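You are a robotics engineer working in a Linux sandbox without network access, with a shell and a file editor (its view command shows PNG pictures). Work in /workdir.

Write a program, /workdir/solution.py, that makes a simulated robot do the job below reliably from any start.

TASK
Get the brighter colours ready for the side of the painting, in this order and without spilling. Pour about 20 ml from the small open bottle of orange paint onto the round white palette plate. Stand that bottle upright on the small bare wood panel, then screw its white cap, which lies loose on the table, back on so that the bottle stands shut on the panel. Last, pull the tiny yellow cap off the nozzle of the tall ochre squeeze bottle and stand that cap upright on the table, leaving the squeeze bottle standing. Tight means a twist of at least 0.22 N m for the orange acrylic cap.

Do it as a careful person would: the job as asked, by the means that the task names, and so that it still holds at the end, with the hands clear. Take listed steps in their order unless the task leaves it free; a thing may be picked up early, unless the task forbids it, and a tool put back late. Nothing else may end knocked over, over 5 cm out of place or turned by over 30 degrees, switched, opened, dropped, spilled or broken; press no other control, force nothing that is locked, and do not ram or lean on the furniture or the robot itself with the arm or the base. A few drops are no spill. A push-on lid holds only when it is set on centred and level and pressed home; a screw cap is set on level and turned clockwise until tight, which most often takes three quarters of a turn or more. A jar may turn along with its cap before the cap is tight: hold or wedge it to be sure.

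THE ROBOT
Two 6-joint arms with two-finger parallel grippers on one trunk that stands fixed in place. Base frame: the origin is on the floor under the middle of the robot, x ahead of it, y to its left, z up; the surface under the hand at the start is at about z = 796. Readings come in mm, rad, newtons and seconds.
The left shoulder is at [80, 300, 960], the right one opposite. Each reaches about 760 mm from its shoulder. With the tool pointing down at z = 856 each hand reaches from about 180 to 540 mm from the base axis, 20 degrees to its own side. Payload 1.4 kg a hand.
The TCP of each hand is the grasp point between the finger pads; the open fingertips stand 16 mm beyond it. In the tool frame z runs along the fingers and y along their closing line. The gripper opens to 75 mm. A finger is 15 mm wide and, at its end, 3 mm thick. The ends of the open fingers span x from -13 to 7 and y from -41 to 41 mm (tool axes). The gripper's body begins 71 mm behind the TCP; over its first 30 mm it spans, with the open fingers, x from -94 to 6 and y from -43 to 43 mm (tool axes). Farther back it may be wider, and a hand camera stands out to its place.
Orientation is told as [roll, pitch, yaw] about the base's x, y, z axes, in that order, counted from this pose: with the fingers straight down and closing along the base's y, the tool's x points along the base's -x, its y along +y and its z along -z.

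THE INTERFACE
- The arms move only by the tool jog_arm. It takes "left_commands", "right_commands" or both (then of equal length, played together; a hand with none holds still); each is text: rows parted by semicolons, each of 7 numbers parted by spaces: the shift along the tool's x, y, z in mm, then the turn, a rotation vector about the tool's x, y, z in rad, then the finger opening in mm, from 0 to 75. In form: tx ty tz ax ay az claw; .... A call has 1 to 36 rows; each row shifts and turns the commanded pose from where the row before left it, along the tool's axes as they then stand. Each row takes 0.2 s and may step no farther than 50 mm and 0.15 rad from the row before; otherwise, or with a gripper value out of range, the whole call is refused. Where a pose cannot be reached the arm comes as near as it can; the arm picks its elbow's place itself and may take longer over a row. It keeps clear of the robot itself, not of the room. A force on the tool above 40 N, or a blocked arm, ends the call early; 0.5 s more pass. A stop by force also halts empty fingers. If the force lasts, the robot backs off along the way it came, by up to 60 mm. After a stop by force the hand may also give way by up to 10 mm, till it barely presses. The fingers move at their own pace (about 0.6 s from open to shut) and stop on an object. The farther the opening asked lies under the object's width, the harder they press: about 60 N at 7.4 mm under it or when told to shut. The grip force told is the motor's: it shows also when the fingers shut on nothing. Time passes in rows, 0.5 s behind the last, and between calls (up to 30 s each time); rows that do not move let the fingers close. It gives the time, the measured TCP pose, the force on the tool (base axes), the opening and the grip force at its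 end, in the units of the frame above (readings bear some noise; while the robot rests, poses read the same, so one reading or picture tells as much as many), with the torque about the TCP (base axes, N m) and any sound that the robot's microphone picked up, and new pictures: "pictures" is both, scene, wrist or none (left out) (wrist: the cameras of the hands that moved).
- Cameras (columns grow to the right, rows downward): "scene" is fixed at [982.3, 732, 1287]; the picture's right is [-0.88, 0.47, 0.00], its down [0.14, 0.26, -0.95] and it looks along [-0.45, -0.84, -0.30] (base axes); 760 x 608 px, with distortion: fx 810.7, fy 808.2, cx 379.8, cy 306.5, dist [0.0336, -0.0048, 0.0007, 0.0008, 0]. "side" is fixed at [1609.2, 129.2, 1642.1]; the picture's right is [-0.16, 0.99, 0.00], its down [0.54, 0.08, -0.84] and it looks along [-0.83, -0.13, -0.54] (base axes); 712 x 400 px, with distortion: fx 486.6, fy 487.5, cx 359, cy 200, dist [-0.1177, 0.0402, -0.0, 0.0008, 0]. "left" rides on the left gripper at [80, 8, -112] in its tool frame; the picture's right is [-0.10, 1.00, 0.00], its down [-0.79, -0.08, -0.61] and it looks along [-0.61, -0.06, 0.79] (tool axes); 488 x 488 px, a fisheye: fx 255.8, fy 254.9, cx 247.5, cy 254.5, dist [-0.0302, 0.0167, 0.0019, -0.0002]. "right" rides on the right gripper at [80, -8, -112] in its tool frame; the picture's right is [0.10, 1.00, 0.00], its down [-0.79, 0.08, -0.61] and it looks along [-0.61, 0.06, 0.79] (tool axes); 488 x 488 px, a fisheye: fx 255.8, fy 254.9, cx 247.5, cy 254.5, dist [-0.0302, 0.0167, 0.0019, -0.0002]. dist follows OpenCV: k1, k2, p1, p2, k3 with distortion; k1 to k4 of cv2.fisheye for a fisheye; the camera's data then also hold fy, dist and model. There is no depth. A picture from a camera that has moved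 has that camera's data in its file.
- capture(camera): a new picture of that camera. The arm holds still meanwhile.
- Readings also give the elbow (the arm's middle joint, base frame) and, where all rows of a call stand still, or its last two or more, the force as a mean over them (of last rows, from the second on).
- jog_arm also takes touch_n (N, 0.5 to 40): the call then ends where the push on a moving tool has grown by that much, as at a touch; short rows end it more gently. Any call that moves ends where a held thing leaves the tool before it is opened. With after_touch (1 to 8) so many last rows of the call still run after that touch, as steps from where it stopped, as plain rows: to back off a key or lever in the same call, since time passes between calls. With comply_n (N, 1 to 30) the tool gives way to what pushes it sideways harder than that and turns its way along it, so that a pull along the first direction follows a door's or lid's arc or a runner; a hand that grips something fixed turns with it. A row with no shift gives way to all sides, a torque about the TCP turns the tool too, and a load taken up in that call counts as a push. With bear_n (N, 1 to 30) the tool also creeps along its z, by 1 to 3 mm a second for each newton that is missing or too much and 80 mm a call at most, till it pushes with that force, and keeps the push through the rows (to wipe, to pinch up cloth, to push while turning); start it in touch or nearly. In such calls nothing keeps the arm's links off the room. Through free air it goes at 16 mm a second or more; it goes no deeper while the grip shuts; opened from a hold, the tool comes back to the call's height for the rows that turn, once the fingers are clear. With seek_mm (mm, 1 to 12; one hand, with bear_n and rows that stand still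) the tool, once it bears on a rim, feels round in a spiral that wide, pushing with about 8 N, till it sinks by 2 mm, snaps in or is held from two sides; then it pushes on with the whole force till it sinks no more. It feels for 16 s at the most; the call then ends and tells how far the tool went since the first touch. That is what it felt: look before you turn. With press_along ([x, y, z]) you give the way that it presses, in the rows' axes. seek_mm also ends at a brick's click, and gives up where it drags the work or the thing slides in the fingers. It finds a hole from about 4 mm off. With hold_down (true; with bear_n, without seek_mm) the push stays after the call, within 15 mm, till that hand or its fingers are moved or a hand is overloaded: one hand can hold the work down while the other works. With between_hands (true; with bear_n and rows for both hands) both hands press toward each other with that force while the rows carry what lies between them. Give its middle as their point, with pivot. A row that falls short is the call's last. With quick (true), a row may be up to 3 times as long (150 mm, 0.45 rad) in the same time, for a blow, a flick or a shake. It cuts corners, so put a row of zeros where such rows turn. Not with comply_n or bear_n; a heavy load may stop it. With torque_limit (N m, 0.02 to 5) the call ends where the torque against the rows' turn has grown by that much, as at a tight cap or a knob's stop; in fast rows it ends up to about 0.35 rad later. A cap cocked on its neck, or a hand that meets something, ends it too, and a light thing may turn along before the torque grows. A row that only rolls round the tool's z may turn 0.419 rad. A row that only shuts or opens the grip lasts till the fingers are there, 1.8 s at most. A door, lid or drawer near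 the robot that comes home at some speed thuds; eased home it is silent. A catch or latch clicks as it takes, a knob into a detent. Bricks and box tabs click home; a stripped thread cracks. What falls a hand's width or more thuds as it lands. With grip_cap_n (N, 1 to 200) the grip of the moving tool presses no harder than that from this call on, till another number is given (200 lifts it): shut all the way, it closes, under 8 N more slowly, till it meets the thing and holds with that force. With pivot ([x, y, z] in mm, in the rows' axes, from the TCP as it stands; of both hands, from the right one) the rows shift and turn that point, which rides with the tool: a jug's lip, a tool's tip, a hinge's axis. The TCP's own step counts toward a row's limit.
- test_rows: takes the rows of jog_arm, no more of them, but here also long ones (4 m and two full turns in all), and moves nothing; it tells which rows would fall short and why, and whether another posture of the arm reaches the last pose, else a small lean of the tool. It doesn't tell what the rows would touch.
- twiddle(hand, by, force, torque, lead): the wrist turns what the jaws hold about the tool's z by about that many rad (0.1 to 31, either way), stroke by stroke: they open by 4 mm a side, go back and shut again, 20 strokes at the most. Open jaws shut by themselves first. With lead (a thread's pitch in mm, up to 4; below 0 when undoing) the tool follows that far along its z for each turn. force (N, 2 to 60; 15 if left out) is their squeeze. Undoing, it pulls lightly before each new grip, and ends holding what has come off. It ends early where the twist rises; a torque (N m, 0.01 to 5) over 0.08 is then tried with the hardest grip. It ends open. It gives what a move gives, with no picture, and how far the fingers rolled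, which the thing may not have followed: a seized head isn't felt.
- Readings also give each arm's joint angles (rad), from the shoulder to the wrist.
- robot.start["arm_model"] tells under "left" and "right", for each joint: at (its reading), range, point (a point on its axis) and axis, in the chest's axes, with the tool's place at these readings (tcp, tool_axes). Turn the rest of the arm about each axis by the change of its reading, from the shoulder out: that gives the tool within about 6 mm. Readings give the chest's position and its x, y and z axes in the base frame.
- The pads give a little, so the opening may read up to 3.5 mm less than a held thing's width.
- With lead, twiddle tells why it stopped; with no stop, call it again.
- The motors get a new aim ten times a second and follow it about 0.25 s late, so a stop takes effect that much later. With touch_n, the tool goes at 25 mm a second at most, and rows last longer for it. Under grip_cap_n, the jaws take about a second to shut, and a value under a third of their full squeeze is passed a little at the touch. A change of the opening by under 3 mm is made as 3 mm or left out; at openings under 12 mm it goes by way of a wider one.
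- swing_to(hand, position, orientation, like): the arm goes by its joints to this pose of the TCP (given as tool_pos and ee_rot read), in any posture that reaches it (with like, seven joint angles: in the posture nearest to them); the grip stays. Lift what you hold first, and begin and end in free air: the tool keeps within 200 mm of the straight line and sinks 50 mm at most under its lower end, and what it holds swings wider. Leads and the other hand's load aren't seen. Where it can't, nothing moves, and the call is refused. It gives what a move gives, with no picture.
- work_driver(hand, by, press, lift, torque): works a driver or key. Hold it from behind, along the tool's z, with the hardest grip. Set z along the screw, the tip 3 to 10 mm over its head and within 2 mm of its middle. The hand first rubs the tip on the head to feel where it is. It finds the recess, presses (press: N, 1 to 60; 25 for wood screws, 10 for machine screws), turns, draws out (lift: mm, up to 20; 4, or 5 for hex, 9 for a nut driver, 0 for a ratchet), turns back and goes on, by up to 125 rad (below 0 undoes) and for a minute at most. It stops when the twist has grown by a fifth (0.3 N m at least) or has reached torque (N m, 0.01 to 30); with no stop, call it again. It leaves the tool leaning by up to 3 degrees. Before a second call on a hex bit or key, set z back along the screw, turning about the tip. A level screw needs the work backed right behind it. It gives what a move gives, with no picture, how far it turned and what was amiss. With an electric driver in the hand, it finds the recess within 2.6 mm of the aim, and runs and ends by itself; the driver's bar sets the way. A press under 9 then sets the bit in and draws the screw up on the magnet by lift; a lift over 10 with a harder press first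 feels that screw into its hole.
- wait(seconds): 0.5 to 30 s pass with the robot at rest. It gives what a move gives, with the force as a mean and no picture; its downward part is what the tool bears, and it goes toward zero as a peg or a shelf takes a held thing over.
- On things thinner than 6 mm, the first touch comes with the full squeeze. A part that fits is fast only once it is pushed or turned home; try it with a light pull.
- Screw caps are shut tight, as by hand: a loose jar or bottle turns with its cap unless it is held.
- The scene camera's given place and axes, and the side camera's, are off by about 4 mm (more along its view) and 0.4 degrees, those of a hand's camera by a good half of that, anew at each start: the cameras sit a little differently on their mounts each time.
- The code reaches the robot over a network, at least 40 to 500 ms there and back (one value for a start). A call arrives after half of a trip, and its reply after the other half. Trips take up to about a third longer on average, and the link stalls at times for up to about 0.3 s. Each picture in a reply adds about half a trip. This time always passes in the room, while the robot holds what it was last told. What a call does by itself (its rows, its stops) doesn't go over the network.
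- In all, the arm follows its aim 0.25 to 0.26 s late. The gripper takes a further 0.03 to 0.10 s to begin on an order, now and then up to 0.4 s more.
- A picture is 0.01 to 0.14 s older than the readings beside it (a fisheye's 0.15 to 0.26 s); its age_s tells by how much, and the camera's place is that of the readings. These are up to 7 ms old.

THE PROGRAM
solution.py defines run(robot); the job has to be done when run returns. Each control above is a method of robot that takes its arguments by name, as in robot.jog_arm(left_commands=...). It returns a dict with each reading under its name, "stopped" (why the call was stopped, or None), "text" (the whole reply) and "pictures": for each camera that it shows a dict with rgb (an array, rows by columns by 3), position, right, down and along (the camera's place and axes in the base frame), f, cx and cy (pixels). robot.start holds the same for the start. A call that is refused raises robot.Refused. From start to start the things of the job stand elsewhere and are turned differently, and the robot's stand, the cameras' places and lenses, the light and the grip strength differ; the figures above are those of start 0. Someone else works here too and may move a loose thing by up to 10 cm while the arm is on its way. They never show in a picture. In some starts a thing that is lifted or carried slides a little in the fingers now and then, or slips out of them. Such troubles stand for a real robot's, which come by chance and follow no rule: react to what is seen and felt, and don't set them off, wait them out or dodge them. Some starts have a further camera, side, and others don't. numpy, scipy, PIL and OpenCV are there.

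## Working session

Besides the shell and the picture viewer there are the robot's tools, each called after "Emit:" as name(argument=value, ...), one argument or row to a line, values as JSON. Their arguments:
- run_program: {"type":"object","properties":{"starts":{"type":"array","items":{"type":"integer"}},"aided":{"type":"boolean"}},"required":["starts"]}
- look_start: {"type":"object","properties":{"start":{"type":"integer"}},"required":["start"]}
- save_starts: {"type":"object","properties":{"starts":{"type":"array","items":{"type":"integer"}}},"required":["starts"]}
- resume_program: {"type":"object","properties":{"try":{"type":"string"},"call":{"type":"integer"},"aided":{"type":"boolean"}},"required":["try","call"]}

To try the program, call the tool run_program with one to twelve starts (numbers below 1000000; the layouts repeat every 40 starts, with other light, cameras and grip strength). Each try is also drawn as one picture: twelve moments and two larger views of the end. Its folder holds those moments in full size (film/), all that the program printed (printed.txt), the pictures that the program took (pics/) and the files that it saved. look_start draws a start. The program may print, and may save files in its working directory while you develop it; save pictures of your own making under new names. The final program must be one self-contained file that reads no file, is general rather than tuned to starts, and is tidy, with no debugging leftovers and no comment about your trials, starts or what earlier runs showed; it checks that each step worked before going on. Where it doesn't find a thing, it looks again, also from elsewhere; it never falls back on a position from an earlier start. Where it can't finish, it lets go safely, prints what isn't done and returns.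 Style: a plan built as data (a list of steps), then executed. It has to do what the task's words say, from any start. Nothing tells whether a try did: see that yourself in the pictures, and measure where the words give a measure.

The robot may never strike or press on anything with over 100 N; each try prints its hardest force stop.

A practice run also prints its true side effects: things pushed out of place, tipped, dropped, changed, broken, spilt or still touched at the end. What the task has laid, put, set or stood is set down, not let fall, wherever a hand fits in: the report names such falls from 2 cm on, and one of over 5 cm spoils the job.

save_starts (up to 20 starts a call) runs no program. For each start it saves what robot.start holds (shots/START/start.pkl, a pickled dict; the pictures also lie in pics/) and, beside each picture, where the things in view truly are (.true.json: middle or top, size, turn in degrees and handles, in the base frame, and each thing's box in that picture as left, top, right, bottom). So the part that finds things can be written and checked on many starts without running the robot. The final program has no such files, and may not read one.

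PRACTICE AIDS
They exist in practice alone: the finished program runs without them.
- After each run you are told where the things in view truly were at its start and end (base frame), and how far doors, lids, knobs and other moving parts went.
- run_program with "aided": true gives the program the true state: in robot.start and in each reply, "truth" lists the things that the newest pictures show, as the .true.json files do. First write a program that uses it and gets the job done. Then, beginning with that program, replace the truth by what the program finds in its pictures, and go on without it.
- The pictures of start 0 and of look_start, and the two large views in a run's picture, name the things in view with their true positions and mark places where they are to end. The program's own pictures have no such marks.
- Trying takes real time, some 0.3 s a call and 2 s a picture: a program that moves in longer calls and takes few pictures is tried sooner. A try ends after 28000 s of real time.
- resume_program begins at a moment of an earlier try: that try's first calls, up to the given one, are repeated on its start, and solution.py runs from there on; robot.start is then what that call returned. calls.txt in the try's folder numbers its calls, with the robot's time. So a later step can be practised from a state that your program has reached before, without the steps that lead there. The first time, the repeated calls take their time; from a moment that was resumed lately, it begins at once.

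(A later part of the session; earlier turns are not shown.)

```bash
cd /workdir && cat src/20_view.py src/30_shapes.py
```

```text
# ---------------------------------------------------------------- pictures

def sample(image, pixels):
    """The image's values at an array of (column, row) places."""
    flat = pixels.reshape(-1, 2).astype(np.float32)
    padded = np.vstack([flat, np.zeros((1024 - len(flat) % 1024, 2), np.float32)])
    values = cv2.remap(image, padded.reshape(-1, 1024, 2), None, cv2.INTER_LINEAR,
                       borderMode=cv2.BORDER_REPLICATE)
    return values.reshape((-1,) + image.shape[2:])[:len(flat)].reshape(
        pixels.shape[:-1] + image.shape[2:])


def white_gain(rgb):
    """Channel gains that make the picture's commonest pale colour neutral."""
    colours = cv2.blur(rgb, (5, 5)).reshape(-1, 3)[::7].astype(float) + 1
    logs = np.log(colours[(colours.min(1) > 60) & (colours.max(1) < 245)])
    logs -= logs.mean(1, keepdims=True)
    cast = np.zeros(3)
    for width in (0.15, 0.08, 0.06):
        near = logs[np.abs(logs - cast).max(1) < width]
        if len(near):
            cast = np.median(near, 0)
    return np.exp(-cast).astype(np.float32)


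class View:
    """One picture, with its lens, its camera's pose and maps of the colours that matter."""

    def __init__(self, name, picture):
        self.name, self.rgb = name, picture["rgb"]
        left, _, right = np.linalg.svd(
            np.column_stack([picture[axis] for axis in ("right", "down", "along")]))
        self.told = self.pose = pose(picture["position"], left @ right)
        self.focal = np.array([picture["f"], picture.get("fy", picture["f"])])
        self.centre = np.array([picture["cx"], picture["cy"]])
        self.dist = np.array(picture.get("dist", np.zeros(5)), float)
        self.fisheye = picture.get("model") == "fisheye"

        self.image = self.rgb.astype(np.float32) * white_gain(self.rgb)
        smooth = cv2.GaussianBlur(self.image, (0, 0), 0.8)
        hue, sat, value = cv2.split(cv2.cvtColor(smooth / 255, cv2.COLOR_RGB2HSV))
        hue, lit = np.where(hue > 300, hue - 360, hue), ramp(value, 0.06, 0.12)
        self.logs = np.log(smooth + 10)
        self.like = {
            "orange": band(hue, -2, 5, 22, 28) * ramp(sat, 0.3, 0.45) * lit,
            "ochre": band(hue, 37, 41, 56, 64) * ramp(sat, 0.2, 0.28) * lit,
            "wood": band(hue, 18, 24, 38, 42) * band(sat, 0.15, 0.23, 0.55, 0.7) * lit,
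            "blue": band(hue, 195, 205, 235, 250) * ramp(sat, 0.3, 0.45),
            "white": ramp(sat, 0.26, 0.18) * ramp(value, 0.2, 0.35),
        }

        self.clear = np.zeros(self.rgb.shape[:2], np.float32)
        self.clear[3:-3, 3:-3] = 1
        if self.fisheye:
            rows, columns = np.indices(self.clear.shape)
            self.clear *= np.hypot(columns - self.centre[0], rows - self.centre[1]) < 1.04 * self.focal[0]
        self.framed = self.clear.copy()

    @property
    def eye(self):
        return self.pose[:3, 3]

    def lens(self, local):
        """Pixels of points given in the camera's axes."""
        k = self.dist
        if self.fisheye:
            off = np.hypot(local[..., 0], local[..., 1]) + 1e-9
            angle = np.minimum(np.arctan2(off, local[..., 2]), 1.5)
            square = angle * angle
            gain = 1 + square * (k[0] + square * (k[1] + square * (k[2] + square * k[3])))
            return local[..., :2] * (angle * gain / off)[..., None] * self.focal + self.centre
        depth = np.maximum(local[..., 2], 1e-3)
        x, y = np.clip(local[..., 0] / depth, -1, 1), np.clip(local[..., 1] / depth, -1, 1)
        square = x * x + y * y
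        gain = 1 + square * (k[0] + square * (k[1] + square * k[4]))
        bent = np.stack([x * gain + 2 * k[2] * x * y + k[3] * (square + 2 * x * x),
                         y * gain + 2 * k[3] * x * y + k[2] * (square + 2 * y * y)], -1)
        return bent * self.focal + self.centre

    def pixel(self, points):
        return self.lens((np.asarray(points, float) - self.eye) @ self.pose[:3, :3])

    def ray(self, pixels):
        """Unit directions of pixels, in the base frame."""
        flat = (pixels - self.centre) / self.focal
        for _ in range(8):
            if self.fisheye:
                angle = np.linalg.norm(flat, axis=-1, keepdims=True)
                local = np.concatenate([flat * np.sinc(angle / np.pi), np.cos(angle)], -1)
            else:
                local = np.concatenate([flat, np.ones_like(flat[..., :1])], -1)
            flat = flat + (pixels - self.lens(local)) / self.focal
        return unit(local) @ self.pose[:3, :3].T

    def hide(self, points, rim=2):
        """Leave out of all later fits what lies in the convex outline of some points."""
        hull = cv2.convexHull(np.round(self.pixel(points)).astype(np.int32))
        cv2.fillConvexPoly(self.clear, hull, 0)
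        cv2.polylines(self.clear, [hull], True, 0, 2 * rim + 1)


Fit = namedtuple("Fit", "pose information share count")


def fit_room(view, span):
    """The turn of the room's straight lines as seen, up to span degrees off the base's axes."""
    grey = cv2.cvtColor(view.rgb, cv2.COLOR_RGB2GRAY).astype(np.float32)
    grey = np.clip(grey * 230 / np.percentile(grey, 98), 0, 255).astype(np.uint8)
    found = cv2.createLineSegmentDetector(cv2.LSD_REFINE_STD, 0.8, 0.6, 1.0).detect(grey)[0]
    if found is None:
        return None
    lines = found.reshape(-1, 2, 2).astype(float)
    length = np.linalg.norm(lines[:, 0] - lines[:, 1], axis=1)
    usable = (length > 9) & (sample(cv2.erode(view.clear, np.ones((7, 7))), lines.mean(1)) > 0.5)
    if usable.sum() < 10:
        return None
    ends, length = view.ray(lines[usable]), length[usable]
    normal, middle = unit(np.cross(ends[:, 0], ends[:, 1])), unit(ends.sum(1))
    leverage = np.maximum(np.sqrt(1 - middle ** 2), 0.2)

    steps = np.arange(-np.ceil(span), span + 0.1)
    turns = np.stack(np.meshgrid(steps, steps, steps), -1).reshape(-1, 3)
    turns = rot(np.radians(turns[np.linalg.norm(turns, axis=1) <= span]))
    misses = (np.abs(normal @ turns) / leverage).min(-1) / np.hypot(0.012, 0.3 / length)
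    axes = turns[(np.exp(-0.5 * misses ** 2) @ np.minimum(length, 60)).argmax()]

    index = np.arange(len(length))
    for noise in [0.006] * 5 + [0.003] * 10:
        sigma = np.hypot(noise, 0.25 / length)
        misses = normal @ axes / leverage
        nearest = np.abs(misses).argmin(1)
        miss = misses[index, nearest]
        slope = np.cross(axes.T[nearest], normal) / leverage[index, nearest, None]
        weight = (1 + (miss / sigma / 2) ** 2) ** -2 / sigma ** 2
        information = slope.T @ (slope * weight[:, None]) + np.eye(3) * 100
        axes = rot(-np.linalg.solve(information, slope.T @ (weight * miss))) @ axes
    full = np.eye(6) * 1e-8
    full[3:, 3:] = information / 4
    agree = np.abs(miss) < 2.5 * sigma
    return Fit(pose(axes=axes), full, agree.mean(), agree.sum())


def edge_strength(view, pixels, normals, reach, colour, plain):
    """How much like the edge of a thing the picture looks along each outward normal."""
    steps = np.arange(-reach - 2, reach + 2.01, 0.5)
    places = pixels[:, None] + steps[:, None] * normals[:, None]
    along = (normals[:, ::-1] * [1, -1])[:, None]
    values = 16 * np.sqrt(sum(sample(view.image, places + k * along) for k in (-1, 0, 1)) / 3 + 8)
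    change = np.zeros(values.shape[:2], np.float32)
    change[:, 1:-1] = ((values[:, 2:] - values[:, :-2]) ** 2).sum(-1)
    strength = (change / (cv2.blur(change, (13, 1)) + 40)) ** 2
    if colour in view.like and colour != "white":
        inside = sample(view.like[colour], places - 2 * normals[:, None])
        outside = sample(view.like[colour], places + 2.5 * normals[:, None])
        strength *= np.where(plain[:, None], 0.3, 0.04 + inside * (1 - 0.8 * outside))
    return steps, strength


def fit_outline(view, shape, guess, slack, reach=5.0):
    """Move a shape from a guessed pose, within slack, till its outline lies on edges."""
    prior = np.diag(np.r_[slack, 0.4] ** -2.0)
    place, swell = guess, 0.0
    for sigma in np.geomspace(reach, 0.7, 5):
        points, outward, plain = shape.outline(place, view.eye)
        seen = sample(view.framed if shape.own else view.clear, view.pixel(points)) > 0.5
        if seen.sum() < 8:
            return None
        points, outward, plain = points[seen], outward[seen], plain[seen]
        pixels = view.pixel(points)
        motion = np.stack([10 * (view.pixel(points + 0.1 * axis) - pixels) for axis in np.eye(3)], -1)
        tangents = np.einsum("nij,nj->ni", motion, np.cross(outward, unit(points - view.eye)))
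        normals = unit(tangents)[:, ::-1] * [1, -1]
        normals *= np.sign(np.einsum("ni,nij,nj->n", normals, motion, outward))[:, None]
        shift = np.einsum("ni,nij->nj", normals, motion)
        slope = np.column_stack([shift, np.cross(points - place[:3, 3], shift), np.ones(len(shift))])
        steps, strength = edge_strength(view, pixels + swell * normals, normals,
                                        int(3 * sigma + 2), shape.colour, plain)
        so_far, change = np.r_[difference(place, guess), swell], np.zeros(7)
        for _ in range(6):
            votes = strength * np.exp(-0.5 * ((steps - (slope @ change)[:, None]) / sigma) ** 2)
            support = votes.sum(1)
            weight = support / (support + 0.5) / sigma ** 2
            information = slope.T @ (slope * weight[:, None]) + prior
            wanted = votes @ steps / (support + 1e-9)
            change = np.linalg.solve(information, slope.T @ (weight * wanted) - prior @ so_far)
        place, swell = nudge(place, change[:6]), swell + change[6]
    good = support > 0.6
    information = inverse(inverse(information)[:6, :6])
    return Fit(place, information, good.sum() / max(seen.sum(), len(seen) / 2), good.sum())


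# ---------------------------------------------------------------- the things' shapes

class Shape:
    """Something with an outline; its origin is its middle."""
    own = False
    turns = (0,)

    def probes(self, eye):
        """Points to sample for a quick match, with the eye in the x z plane: inside and outside."""
        points, outward, plain = self.outline(pose(), eye)
        pick = np.flatnonzero(~plain)
        pick = pick[np.argsort(np.arctan2(points[pick, 1], points[pick, 2] - points[pick, 0]))]
        pick = pick[::max(1, len(pick) // 32)]
        depth = np.clip(self.radius / 6, 1.5, 8) * outward[pick]
        return np.stack([points[pick] - depth, points[pick] + depth])

    def match(self, view, pixels):
        """How well each pair of probes suits the shape, from -1 to 1."""
        inside, outside = sample(view.like[self.colour], pixels)
        if self.colour != "white":
            return inside - outside
        step = np.subtract(*sample(view.logs, pixels))
        cooler = np.clip((step[..., 2] - step[..., 1]) / 0.05, -1, 1)
        return inside * (ramp(step[..., 1], 0.02, 0.12) + cooler * outside) / 2


class Turned(Shape):
    """A solid of revolution about z, from its profile of (height, radius)."""

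    def __init__(self, colour, profile, spacing, plain=()):
        self.colour, self.spacing, self.plain = colour, spacing, plain
        self.profile = np.array(profile, float)
        self.height, self.radius = self.profile.max(0)

    def radius_at(self, height):
        heights = self.profile[:, 0] + np.arange(len(self.profile)) * 1e-4
        return np.interp(height, heights, self.profile[:, 1], left=-1, right=-1)

    def outline(self, place, eye):
        """Points on the outline seen from eye, their outward normals, and which lack the colour."""
        axis = place[:3, 2]
        foot = place[:3, 3] - axis * self.height / 2
        eye_height = (eye - foot) @ axis
        toward = unit(eye - foot - eye_height * axis)
        distance = (eye - foot) @ toward
        rows = []
        for (low, r0), (high, r1) in zip(self.profile[:-1], self.profile[1:]):
            if high - low < 1.5:
                continue
            flare = (r1 - r0) / (high - low)
            spacing = self.spacing / (2 if r0 < 0.7 * self.radius else 1)
            count = max(1, round(np.hypot(high - low, r1 - r0) / spacing))
            for share in (np.arange(count) + 0.5) / count:
                height, radius = low + share * (high - low), r0 + share * (r1 - r0)
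                cosine = (radius + flare * (eye_height - height)) / (distance + 1e-9)
                if abs(cosine) < 1:
                    rows += [(height, radius, side * np.arccos(cosine), flare, 0) for side in (-1, 1)]
        for height, radius in self.profile:
            count = max(12, int(8 * radius / self.spacing))
            rows += [(height, radius, (k + 0.5) * 2 * np.pi / count, 0, 1) for k in range(count)]
        height, radius, angle, flare, ring = np.array(rows).T
        radial = np.cos(angle)[:, None] * toward + np.sin(angle)[:, None] * np.cross(axis, toward)
        points = foot + height[:, None] * axis + radius[:, None] * radial
        across = np.cross(points - eye, np.cross(axis, radial))
        across *= np.sign((across * radial).sum(1))[:, None]
        outward = unit(np.where(ring[:, None] > 0, across, radial - flare[:, None] * axis))

        depths = np.linspace(-1, 1, 81)
        depths *= np.abs(depths) * self.radius * 3
        free = np.ones(len(points), bool)
        for gap in np.array([1, 4]) * max(0.15, self.radius * 0.006):
            beside = points + gap * outward
            line = (beside - foot)[:, None] + depths[:, None] * unit(beside - eye)[:, None]
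            along = line @ axis
            off = np.sqrt(np.maximum((line * line).sum(-1) - along * along, 0))
            free &= ~(off < self.radius_at(along)).any(1)
        free |= self.creases(height, eye_height)
        plain = np.zeros(len(points), bool)
        for low, high in self.plain:
            plain |= (height > low) & (height <= high)
        return points[free], outward[free], plain[free]

    def creases(self, height, eye_height):
        """Which rim points show as edges though they lie within the outline."""
        return False

    def hull(self, place):
        ring = np.array([level(heading) for heading in range(0, 360, 20)])
        return carry(place, np.vstack([radius * ring + (height - self.height / 2) * UP
                                       for height, radius in self.profile]))


class Lid(Turned):
    """A white cap: an even, bright, cool disc over a darker wall, on a pale ground."""

    def creases(self, height, eye_height):
        return (height == self.height) & (eye_height > 2 * self.height)

    def probes(self, eye):
        ring = np.array([level(heading) for heading in range(15, 360, 30)])
        top = UP * self.height / 2
        wall = np.array([level(heading) for heading in np.linspace(-50, 50, 12)])
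        return np.stack([top + 0.75 * self.radius * ring, top + 1.25 * self.radius * ring,
                         self.radius * wall - top / 3, 2.3 * self.radius * ring - top])

    def match(self, view, pixels):
        disc, beside, wall, ground = sample(view.logs, pixels)
        step = disc - beside
        brighter = band(step[..., 1], -0.02, 0.08, 0.8, 1.2)
        cooler = np.clip((disc - ground) @ [0, -20, 20], -1, 1)
        shaded = ramp(np.median(ground[..., 1], 1, keepdims=True) - wall[..., 1], -0.05, 0.1)
        uneven = np.abs(disc[..., 1] - np.median(disc[..., 1], 1, keepdims=True))
        dark = ramp(disc[..., 1] - ground[..., 1], 0.6, 1)
        white = sample(view.like["white"], pixels[0])
        return white * (brighter + cooler + shaded) / 3 - np.minimum(3 * uneven, 1) - dark / 2


def polyline(corners, spacing):
    """Evenly spread points along a chain of corners, and the chain's direction at each."""
    points, tangents = [], []
    for a, b in zip(corners[:-1], corners[1:]):
        count = max(1, round(np.linalg.norm(b - a) / spacing))
        points += [a + (b - a) * (k + 0.5) / count for k in range(count)]
        tangents += [unit(b - a)] * count
    return np.array(points), np.array(tangents)


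class Board(Shape):
    """A flat rectangular board."""
    turns = range(0, 180, 10)

    def __init__(self, colour, width, length, height):
        self.colour, self.height, self.radius = colour, height, min(width, length) / 2
        signs = np.array([(1, 1, 1), (-1, 1, 1), (-1, -1, 1), (1, -1, 1), (1, 1, 1)])
        self.corners = signs * [width / 2, length / 2, height / 2]

    def outline(self, place, eye):
        points, tangents = polyline(carry(place, self.corners), 6)
        outward = np.cross(tangents, place[:3, 2])
        facing = ((eye - points) * outward).sum(1) > 0
        return points - facing[:, None] * self.height * place[:3, 2], outward, np.zeros_like(facing)

    def probes(self, eye):
        return super().probes(UP * 1e3)


class Fingers(Shape):
    """The ends of the two fingers as their own hand's camera sees them; the origin is the TCP."""
    own, colour = True, "black"
    EDGE = np.array([(-28.8, 0, -19), (-5.8, 0, 15.1), (5.2, 0, 16.2),
                     (5.6, 3.4, 15.6), (6.2, 6.8, -11.6), (6.7, 19, -41.6)], float)

    def __init__(self, opening):
        self.opening = opening

    def outline(self, place, eye):
        points, outward = [], []
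        for side in (1, -1):
            corners = carry(place, (self.EDGE + [0, self.opening / 2, 0]) * [1, side, 1])
            along, tangents = polyline(corners, 2)
            points.append(along)
            outward.append(side * unit(np.cross(tangents, along - eye)))
        points = np.vstack(points)
        return points, np.vstack(outward), np.zeros(len(points), bool)

    def hulls(self, place):
        """Convex point sets that cover the fingers and the gripper's body."""
        tip = np.vstack([self.EDGE[:5], (6, 0, -12)])
        root = np.vstack([self.EDGE[[0, 4]], (-25, 0, -12), (6, 0, -12), (6, 0, -60),
                          (6, 27, -58), (6, 27, -68), (-60, 0, -62)])
        sets = [(part + [0, self.opening / 2, 0]) * [1, side, 1]
                for part in (tip, root) for side in (1, -1)]
        sets.append([(7, y, z) for y in (-50, -25, 0, 25, 50) for z in (-65, -96)])
        sets.append([(-20, y, z) for y in (-30, 30) for z in (-90, -130, -180)])
        return [carry(place, points) for points in sets]


BOTTLE = Turned("orange", [(0, 21), (4, 23.8), (92, 23.8), (96.5, 22.3), (114.5, 13.3), (114.5, 14.7),
                           (116.7, 14.7), (116.7, 11.8), (133, 11.8)],
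                4, plain=[(13, 40), (56, 80), (113, 117)])
SQUEEZE_PROFILE = [(0, 29.6), (3.2, 31.5), (144, 31.5), (154.5, 26.3), (158.6, 23.2), (165.5, 13),
                   (165.5, 14.5), (179.2, 14.5), (179.2, 9), (183.9, 8), (188, 4.9), (199.5, 3.3)]
SQUEEZE = Turned("ochre", SQUEEZE_PROFILE + [(199.5, 4.3), (210.3, 4.4)], 6, plain=[(158, 178)])
CAP = Lid("white", [(0, 15), (16, 15)], 2.5)
TIP = Turned("ochre", [(0, 4.3), (10.8, 4.4)], 1)
PLATE = Turned("white", [(0, 122.5), (3, 122.5)], 12)
ROLL = Turned("white", [(0, 40), (279, 40)], 9)
PAIL = Turned("blue", [(0, 72), (112, 88)], 9, plain=[(105, 112)])
PANEL = Board("wood", 127, 152, 9)


def likeness(view, shape, places):
    """For a shape standing at each place (x, y, z, turn): how well it matches the picture."""
    scores = np.zeros(len(places))
    toward = view.eye - places[:, :3]
    distance = np.linalg.norm(toward, axis=1)
    heading = places[:, 3] if len(shape.turns) > 1 else np.arctan2(toward[:, 1], toward[:, 0])
    groups = np.round(7 * np.arcsin(toward[:, 2] / distance)) + 100 * np.round(2 * np.log(distance))
    for group in np.unique(groups):
        index = np.flatnonzero(groups == group)
        probes = shape.probes(np.array([np.hypot(*toward[index, :2].T).mean(), 0, toward[index, 2].mean()]))
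        turn = rot(-heading[index, None] * UP)
        pixels = view.pixel(places[index, None, :3] + probes[:, None] @ turn)
        seen = sample(view.clear, pixels[:2]).prod(0)
        scores[index] = (shape.match(view, pixels) * seen).sum(1) / np.maximum(seen.sum(1), 0.7 * seen.shape[1] + 1)
    return scores


def search(view, shape, floor, centre, radius, tries=4):
    """Fits of a shape that stands at height floor near centre, as (merit, fit), the best first."""
    steps = np.arange(-radius, radius, np.clip(shape.radius / 5, 2, 10))
    x, y, turn = (v.ravel() for v in np.meshgrid(centre[0] + steps, centre[1] + steps, np.radians(shape.turns)))
    places = np.column_stack([x, y, 0 * x + floor + shape.height / 2, turn])
    size = view.focal[0] * shape.radius / np.linalg.norm(places[:, :3] - view.eye, axis=1)
    usable = (np.abs(view.pixel(places[:, :3]) - view.centre) < view.centre + size[:, None]).all(1)
    usable &= (size > 5) & (size < view.focal[0]) & (np.hypot(x - centre[0], y - centre[1]) < radius)
    places, found = places[usable], []
    scores = likeness(view, shape, places)
    for _ in range(tries):
        if not len(scores) or scores.max() < 0.1:
            break
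        best = scores.argmax()
        guess = pose(places[best, :3], rot(places[best, 3] * UP))
        fit = fit_outline(view, shape, guess, spread([25, 25, 8], [1, 1, 10]), 4)
        if fit:
            found.append((scores[best] + fit.share, fit))
        scores[np.linalg.norm(places[:, :3] - places[best, :3], axis=1) < min(2 * shape.radius, 50)] = -1
    return sorted(found, key=lambda entry: -entry[0])
```

```bash
cd /workdir && cat src/40_belief.py src/50_arm.py
```

```text
# ---------------------------------------------------------------- what is known

# floor: the height that the shape stands at; proof: the evidence needed to count it as found;
# bulk: upright cylinders (radius, top above the table) that the arms keep clear of.
Kind = namedtuple("Kind", "shape floor proof bulk")
THINGS = {
    "bottle": Kind(BOTTLE, PAINTING_Z, 0.6, [(24, 110), (15, 142)]),
    "squeeze": Kind(SQUEEZE, TABLE_Z, 0.6, [(32, 155), (15, 180), (6, 211)]),
    "plate": Kind(PLATE, TABLE_Z + 26, 0.6, [(122, 33)]),
    "panel": Kind(PANEL, TABLE_Z, 0.65, []),
    "pail": Kind(PAIL, TABLE_Z, 0.6, [(92, 210)]),
    "roll": Kind(ROLL, TABLE_Z, 0.9, [(58, 280)]),
    "cap": Kind(CAP, TABLE_Z, 0.8, [(15, 16)]),
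    "tip": Kind(TIP, TABLE_Z, 0.8, [(5, 11)]),
}
WORK_MIDDLE, WORK_RADIUS = (600, -200), 480
WOBBLE = spread(1.5, 0.45)


class Belief:
    """A Kalman filter whose state is made of named parts of six numbers each."""

    def __init__(self):
        self.slots, self.state, self.cov = {}, np.zeros(0), np.zeros((0, 0))
        self.base, self.holder, self.joints, self.watchers = {}, {}, {}, {}
        for hand in HANDS:
            self.restart(hand + " joints", np.radians([0.8, 0.6, 0.8, 2.0, 2.0, 3.0]))
            self.restart(hand + " wobble", WOBBLE)
            self.restart(hand + " camera", spread(2.5, 0.3))
        for camera in ("scene", "side"):
            self.restart(camera + " camera", spread([4, 4, 8], 0.4))

    def restart(self, name, sigma):
        if name not in self.slots:
            self.slots[name] = slice(len(self.state), len(self.state) + 6)
            self.state, self.cov = np.pad(self.state, (0, 6)), np.pad(self.cov, (0, 6))
        slot = self.slots[name]
        self.state[slot] = self.cov[slot] = self.cov[:, slot] = 0
        self.loosen(name, sigma)

    def loosen(self, name, sigma):
        self.cov[self.slots[name], self.slots[name]] += np.diag(np.square(sigma))

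    def part(self, name):
        return self.state[self.slots[name]]

    def doubt(self, name):
        """The standard deviation of a thing's position along its least certain direction."""
        slot = self.slots[name]
        return np.sqrt(np.linalg.eigvalsh(self.cov[slot, slot][:3, :3]).max())

    def moved(self, hand, joints):
        """Take in new joint readings: what was learnt of the wobble fades with the way gone."""
        kept = np.exp(-np.linalg.norm(joints - self.joints.get(hand, joints)) / 0.8)
        slot = self.slots[hand + " wobble"]
        self.state[slot] *= kept
        self.cov[slot] *= kept
        self.cov[:, slot] *= kept
        self.loosen(hand + " wobble", WOBBLE * np.sqrt(1 - kept ** 2))
        self.joints[hand] = joints

    def tool(self, hand):
        """The true pose of a hand's TCP."""
        posed = forward(hand, self.joints[hand] + self.part(hand + " joints"))
        return posed @ nudge(pose(), self.part(hand + " wobble"))

    def readings_for(self, hand, tools):
        """The joint readings at which the TCP truly has these poses, and their margins."""
        joints, margin = solve(hand, tools @ inverse(nudge(pose(), self.part(hand + " wobble"))))
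        joints = joints - self.part(hand + " joints")
        return joints, np.minimum(margin + 0.05, np.minimum(joints - JOINT_LOW, JOINT_HIGH - joints).min(-1))

    def camera(self, view):
        mounted = view.told @ nudge(pose(), self.part(view.name + " camera"))
        if view.name not in HANDS:
            return mounted
        return self.tool(view.name) @ inverse(forward(view.name, self.joints[view.name])) @ mounted

    def put(self, name, place, sigma, holder=None):
        """Start a thing anew at a pose, standing free or riding with a hand."""
        self.base[name] = inverse(self.tool(holder)) @ place if holder else place
        self.holder[name], self.watchers[name] = holder, set()
        self.restart(name, sigma)

    def in_hand(self, name):
        return nudge(self.base[name], self.part(name))

    def place(self, name):
        if name == "room":
            return pose()
        if name in HANDS:
            return self.tool(name)
        holder = self.holder[name]
        return self.tool(holder) @ self.in_hand(name) if holder else self.in_hand(name)

    def at(self, name):
        return self.place(name)[:3, 3]

    def slopes(self, function, names):
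        """A function of the state, and its derivatives by the parts with these names."""
        value = function()
        jacobian = np.zeros((len(value), len(self.state)))
        for part, slot in self.slots.items():
            if part.split()[0] in names:
                for k in range(slot.start, slot.stop):
                    self.state[k] += 1e-4
                    jacobian[:, k] = (function() - value) / 1e-4
                    self.state[k] -= 1e-4
        return value, jacobian

    def seen(self, view, name):
        """The pose that a thing should seem to have, given the pose that the view assumes."""
        return view.pose @ inverse(self.camera(view)) @ self.place(name)

    def expect(self, view, name):
        """That pose, and the standard deviations of its six numbers."""
        guess = self.seen(view, name)
        _, jacobian = self.slopes(lambda: difference(self.seen(view, name), guess),
                                  (view.name, name, self.holder.get(name)))
        return guess, np.sqrt(np.diag(jacobian @ self.cov @ jacobian.T))

    def fuse(self, view, name, fit, floor, gate=25.0):
        """Take in a fit unless it contradicts what is known; floor adds to its covariance."""
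        miss, jacobian = self.slopes(lambda: difference(self.seen(view, name), fit.pose),
                                     (view.name, name, self.holder.get(name)))
        weight = inverse(jacobian @ self.cov @ jacobian.T + inverse(fit.information) + floor)
        if miss @ weight @ miss > gate:
            return False
        if view.name not in HANDS:
            if view.name in self.watchers[name]:      # a fixed camera only repeats its errors
                return True
            self.watchers[name].add(view.name)
        gain = self.cov @ jacobian.T @ weight
        self.state -= gain @ miss
        self.cov -= gain @ jacobian @ self.cov
        self.cov = (self.cov + self.cov.T) / 2
        view.pose = self.camera(view)
        return True


def fit_floor(view, fit, shape):
    """The covariance that an outline fit has on top of its own."""
    sight = fit.pose[:3, 3] - view.eye
    pixel = np.linalg.norm(sight) / view.focal[0]
    floor = np.diag(spread(0.2 + 0.3 * pixel, 1.5) ** 2)
    floor[:3, :3] += np.outer(sight, sight) * (0.004 + 0.35 * pixel / shape.radius) ** 2
    return floor


Sighting = namedtuple("Sighting", "view weight fit cov")


def agreeing(sightings, first):
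    """The weightiest sighting of each view that may be of the same thing as the first."""
    chosen = {id(first.view): first}
    for other in sorted(sightings, key=lambda sighting: -sighting.weight):
        gap = other.fit.pose[:3, 3] - first.fit.pose[:3, 3]
        if gap @ np.linalg.solve(other.cov + first.cov, gap) < 9:
            chosen.setdefault(id(other.view), other)
    return list(chosen.values())


class Sight:
    """Turns pictures into knowledge."""

    def __init__(self, belief):
        self.belief, self.sure = belief, set()
        self.sightings = {name: [] for name in THINGS}

    def open_view(self, name, picture, opening=None):
        """A view with the best known pose; for a hand's camera, refined by fingers and room."""
        belief, view = self.belief, View(name, picture)
        view.pose = belief.camera(view)
        if name not in HANDS:
            return view
        fingers = Fingers(opening)
        if opening > OPEN - 1:
            guess, sigma = belief.expect(view, name)
            fit = fit_outline(view, fingers, guess, spread(4, 0.3), 2 + 1.5 * sigma[:3].max())
            if fit and fit.share > 0.8:
                belief.fuse(view, name, fit, np.diag(spread(0.6, 1) ** 2))
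        for points in fingers.hulls(belief.tool(name)):
            view.hide(points)
        sigma = belief.expect(view, "room")[1][3:]
        fit = fit_room(view, min(2 + 3 * np.degrees(sigma.max()), 11))
        if fit and fit.count >= 20:
            belief.fuse(view, "room", fit, np.diag(spread(1, 0.2) ** 2), 16)
        return view

    def shaded(self, view, name):
        """The view without the parts where other known things stand in front of a thing."""
        belief, view = self.belief, copy(view)
        view.clear, view.pose = view.clear.copy(), belief.camera(view)
        for other in self.sure & {"bottle", "squeeze"} - {name}:
            nearer = (np.linalg.norm(belief.at(other)[:2] - view.eye[:2])
                      < np.linalg.norm(belief.at(name)[:2] - view.eye[:2]))
            if nearer or name in ("panel", "plate"):
                view.hide(THINGS[other].shape.hull(belief.place(other)))
        return view

    def track(self, view, name, shape=None, least=0.65):
        """Fit a thing where it is thought to be; tell whether it is there."""
        shape, view = shape or THINGS[name].shape, self.shaded(view, name)
        guess, sigma = self.belief.expect(view, name)
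        pixel = np.linalg.norm(guess[:3, 3] - view.eye) / view.focal[0]
        reach = np.clip(1.5 + sigma[:3].max() / pixel, 2, 8)
        fit = fit_outline(view, shape, guess, 3 * sigma + spread(2, 1), reach)
        return bool(fit and fit.share >= least
                    and self.belief.fuse(view, name, fit, fit_floor(view, fit, shape)))

    def notice(self, view, name):
        """Find a standing thing where it was, else anywhere; tell whether the view shows it."""
        kind, sightings = THINGS[name], self.sightings[name]
        if name in self.sure and self.track(view, name):
            sightings.clear()
            return True
        view.pose = self.belief.camera(view)
        for merit, fit in search(view, kind.shape, kind.floor, WORK_MIDDLE, WORK_RADIUS):
            sight = fit.pose[:3, 3] - view.eye
            if merit > 0.9 and abs(fit.pose[2, 3] - kind.floor - kind.shape.height / 2) < 30:
                cov = np.outer(sight, sight) * 0.04 ** 2 + np.eye(3) * (4 + 0.01 * np.linalg.norm(sight)) ** 2
                sightings.append(Sighting(view, merit - 0.9, fit, cov))
        groups = [agreeing(sightings, sighting) for sighting in sightings]
        best = max(groups, key=lambda group: sum(one.weight for one in group), default=[])
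        proven = sum(one.weight for one in best) >= kind.proof and any(one.view is view for one in best)
        if proven or best and name not in self.sure:
            weights = [inverse(one.cov) * one.weight for one in best]
            middle = np.linalg.solve(sum(weights), sum(w @ one.fit.pose[:3, 3] for w, one in zip(weights, best)))
            axes = max(best, key=lambda one: one.weight).fit.pose[:3, :3]
            place = pose([*middle[:2], kind.floor + kind.shape.height / 2],
                         rot(UP * np.arctan2(axes[1, 0], axes[0, 0])))
            self.belief.put(name, place, spread([20, 20, 1.5], [2, 2, 5] if name == "plate" else [0.2, 0.2, 5]))
        if proven:
            self.sure.add(name)
            sightings.clear()
            self.track(view, name)
        return proven


# ---------------------------------------------------------------- moving an arm

FRICTION = np.radians([0.22, 0.6, 0.55, 0.5, 0.4, 0.3])      # how far a joint trails its command
STIFFNESS = np.array([80, 80, 50, 20, 10, 10]) * 1e3         # N mm for each rad
ROW_SHIFT, ROW_TURN, CALL_ROWS = 45.0, 0.14, 36


def steps_between(a, b, shift, turn):
    change = difference(b, a)
    return max(1, int(np.ceil(max(np.linalg.norm(change[:3]) / shift, np.linalg.norm(change[3:]) / turn))))


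def trace(poses, shift, turn):
    """Poses along the straight ways through the given ones, the first left out."""
    return np.concatenate([between(a, b, steps_between(a, b, shift, turn))
                           for a, b in zip(poses[:-1], poses[1:])])


class Arm:
    """One soft arm: brings its TCP to true poses by making up for friction, load and offsets."""

    def __init__(self, robot, hand, belief):
        self.robot, self.hand, self.belief = robot, hand, belief
        self.opening, self.load, self.drag = OPEN, 0.0, np.zeros(6)
        self.command = read_pose(robot.start, hand)
        self.read(robot.start)

    def read(self, reply):
        self.reply, self.gap = reply, reply[self.hand + "_finger_gap"]
        self.joints = solve(self.hand, read_pose(reply, self.hand))[0]
        self.belief.moved(self.hand, self.joints)

    @property
    def tool(self):
        return self.belief.tool(self.hand)

    def give(self, joints):
        """The joint turns that make up for one newton hanging from the TCP."""
        rise = forward(self.hand, joints + 1e-4 * np.eye(6))[:, 2, 3] - forward(self.hand, joints)[2, 3]
        return rise / 1e-4 / STIFFNESS

    def send(self, commands, rest=0, **options):
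        """Command these poses, then rest for some rows; return why the arm stopped, or None."""
        commands = trace([self.command, *commands], ROW_SHIFT, ROW_TURN)
        commands = list(commands) + [commands[-1]] * rest
        for first in range(0, len(commands), CALL_ROWS):
            rows = []
            for command in commands[first:first + CALL_ROWS]:
                step = difference(inverse(self.command) @ command, pose())
                rows.append(" ".join(f"{value:.5f}" for value in [*step, self.opening]))
                self.command = command
            self.read(self.robot.jog_arm(**{self.hand + "_commands": "; ".join(rows)}, **options))
            if self.reply["stopped"]:
                self.command = forward(self.hand, self.joints + self.load * self.give(self.joints))
                return self.reply["stopped"]
        return None

    def follow(self, tools, load=None, **options):
        """Go through true poses, one a row, while the load in newtons changes to a new one."""
        load = self.load if load is None else load
        before = self.joints
        strain = (solve(self.hand, self.command)[0] - before
                  - FRICTION * self.drag - self.load * self.give(before))
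        commands = []
        for joints, weight in zip(self.belief.readings_for(self.hand, np.array(tools))[0],
                                  np.linspace(self.load, load, len(tools) + 1)[1:]):
            self.drag = np.clip(self.drag + (joints - before) / 0.002, -1, 1)
            commands.append(forward(self.hand, joints + FRICTION * self.drag + weight * self.give(joints) + strain))
            before = joints
        self.load = load
        return self.send(commands, **options)

    def go(self, *goals, pace=25.0, **options):
        """Go straight to each goal in turn, by pace mm a row."""
        if not self.load:
            self.command = forward(self.hand, self.joints + FRICTION * self.drag)
        stopped = self.follow(trace([self.tool, *goals], pace, pace / 250), **options)
        if stopped:
            raise Failed(f"the {self.hand} arm was stopped: {stopped}")

    def off(self, goal):
        """How far the TCP is from a goal, in mm, with each degree of turn counted as one."""
        change = difference(goal, self.tool)
        return max(np.linalg.norm(change[:3]), np.degrees(np.linalg.norm(change[3:])))

    def settle(self, goal, within=1.5, tries=4):
        for _ in range(tries):
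            if self.off(goal) > within:
                self.go(goal, pace=10)

    def grip(self, opening, force=200):
        self.opening = opening
        self.send([self.command], rest=4, grip_cap_n=force)


# ---------------------------------------------------------------- keeping clear

class Space:
    """Measures the room round an arm and finds ways through it."""

    def __init__(self, belief, arms):
        self.belief, self.arms = belief, arms
        self.random = np.random.default_rng(0)

    def spheres(self, hand, tools, joints, opening):
        """Spheres round an arm, its hand and what that carries."""
        belief, own = self.belief, [hand_spheres(opening)]
        for name in belief.base:
            if belief.holder[name] == hand:
                shape = THINGS[name].shape
                reach = max(shape.height / 2 - 0.8 * shape.radius, 0)
                centres = carry(belief.in_hand(name), np.linspace(-reach, reach, 5)[:, None] * UP)
                own.append(np.column_stack([centres, np.full(5, shape.radius)]))
        own = np.vstack(own)
        centres = tools[..., None, :3, 3] + own[:, :3] @ np.swapaxes(tools[..., :3, :3], -1, -2)
        own = np.concatenate([centres, 0 * centres[..., :1] + own[:, 3:]], -1)
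        return np.concatenate([arm_spheres(hand, joints), own], -2)

    def room(self, hand, tools, opening=None, ignore=()):
        """The least clearance at each tool pose; nearness to a joint's limit counts too."""
        belief = self.belief
        joints, margin = belief.readings_for(hand, tools)
        spheres = self.spheres(hand, tools, joints + belief.part(hand + " joints"),
                               opening or self.arms[hand].gap)
        centres, radii = spheres[..., :3], spheres[..., 3]
        gaps = np.full(radii.shape, 200.0) if "table" in ignore else centres[..., 2] - PANEL_Z
        for name in belief.base:
            if name not in ignore and not belief.holder[name]:
                away = np.linalg.norm(centres[..., :2] - belief.at(name)[:2], axis=-1)
                for radius, top in THINGS[name].bulk:
                    out = away - radius - min(belief.doubt(name), 20)
                    up = centres[..., 2] - TABLE_Z - top
                    gaps = np.minimum(gaps, np.where((out > 0) & (up > 0), np.hypot(out, up), np.maximum(out, up)))
        for other, arm in self.arms.items():
            if other != hand and other not in ignore:
                for *centre, radius in self.spheres(other, arm.tool, solve(other, arm.tool)[0], arm.gap):
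                    gaps = np.minimum(gaps, np.linalg.norm(centres - centre, axis=-1) - radius)
        gaps[..., 3:] = np.minimum(gaps[..., 3:], np.maximum(centres[..., 3:, 0] - 130, centres[..., 3:, 2] - 1050))
        return np.minimum((gaps - radii).min(-1), (margin - 0.03) * 400)

    def route(self, hand, goal, ignore=(), wanted=30.0):
        """Poses to go through to a goal. A load keeps the lean that it has at the two ends."""
        start = self.arms[hand].tool
        ends = np.array([start, goal])
        at_ends = np.minimum(self.room(hand, ends, ignore=ignore), wanted) - 3

        def spare(ways):
            """For each straight way, by how much its clearance exceeds what it has to have."""
            tools = np.array([between(a, b, 16) for a, b in ways])
            gone = np.linalg.norm(tools[:, :, None, :3, 3] - ends[:, :3, 3], axis=-1)
            needed = np.minimum((at_ends + 0.2 * np.maximum(gone - 15, 0)).min(-1), wanted)
            return (self.room(hand, tools, ignore=ignore) - needed).min(1)

        options = [(spare([ends])[0], [])]
        if options[0][0] < 0:
            vias = between(start, goal, 11)[self.random.integers(0, 11, 500)]
            vias[:, :3, 3] += self.random.normal([-20, 0, 60], [80, 70, 60], (500, 3))
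            vias[:, :3, :3] = rot(self.random.normal(0, 0.3, (500, 1)) * UP) @ vias[:, :3, :3]
            vias = vias[self.room(hand, vias, ignore=ignore) > wanted]
            length = np.linalg.norm(vias[:, None, :3, 3] - ends[:, :3, 3], axis=-1).sum(1)
            vias = vias[np.argsort(length)[:90]]
            if len(vias):
                out, home = spare([(start, via) for via in vias]), spare([(via, goal) for via in vias])
                options += [(min(out[k], home[k]), [via]) for k, via in enumerate(vias)]
                if max(option[0] for option in options) < 0:
                    pairs = [(i, k) for i in np.argsort(-np.minimum(out, 0), kind="stable")[:10]
                             for k in np.argsort(-np.minimum(home, 0), kind="stable")[:10]]
                    across = spare([vias[[i, k]] for i, k in pairs])
                    options += [(min(out[i], middle, home[k]), [vias[i], vias[k]])
                                for (i, k), middle in zip(pairs, across)]
        margin, vias = max(options, key=lambda option: min(option[0], 0))
        if margin < -0.7 * wanted:
            raise Failed(f"no clear way for the {hand} arm")
        return [*vias, goal]
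```

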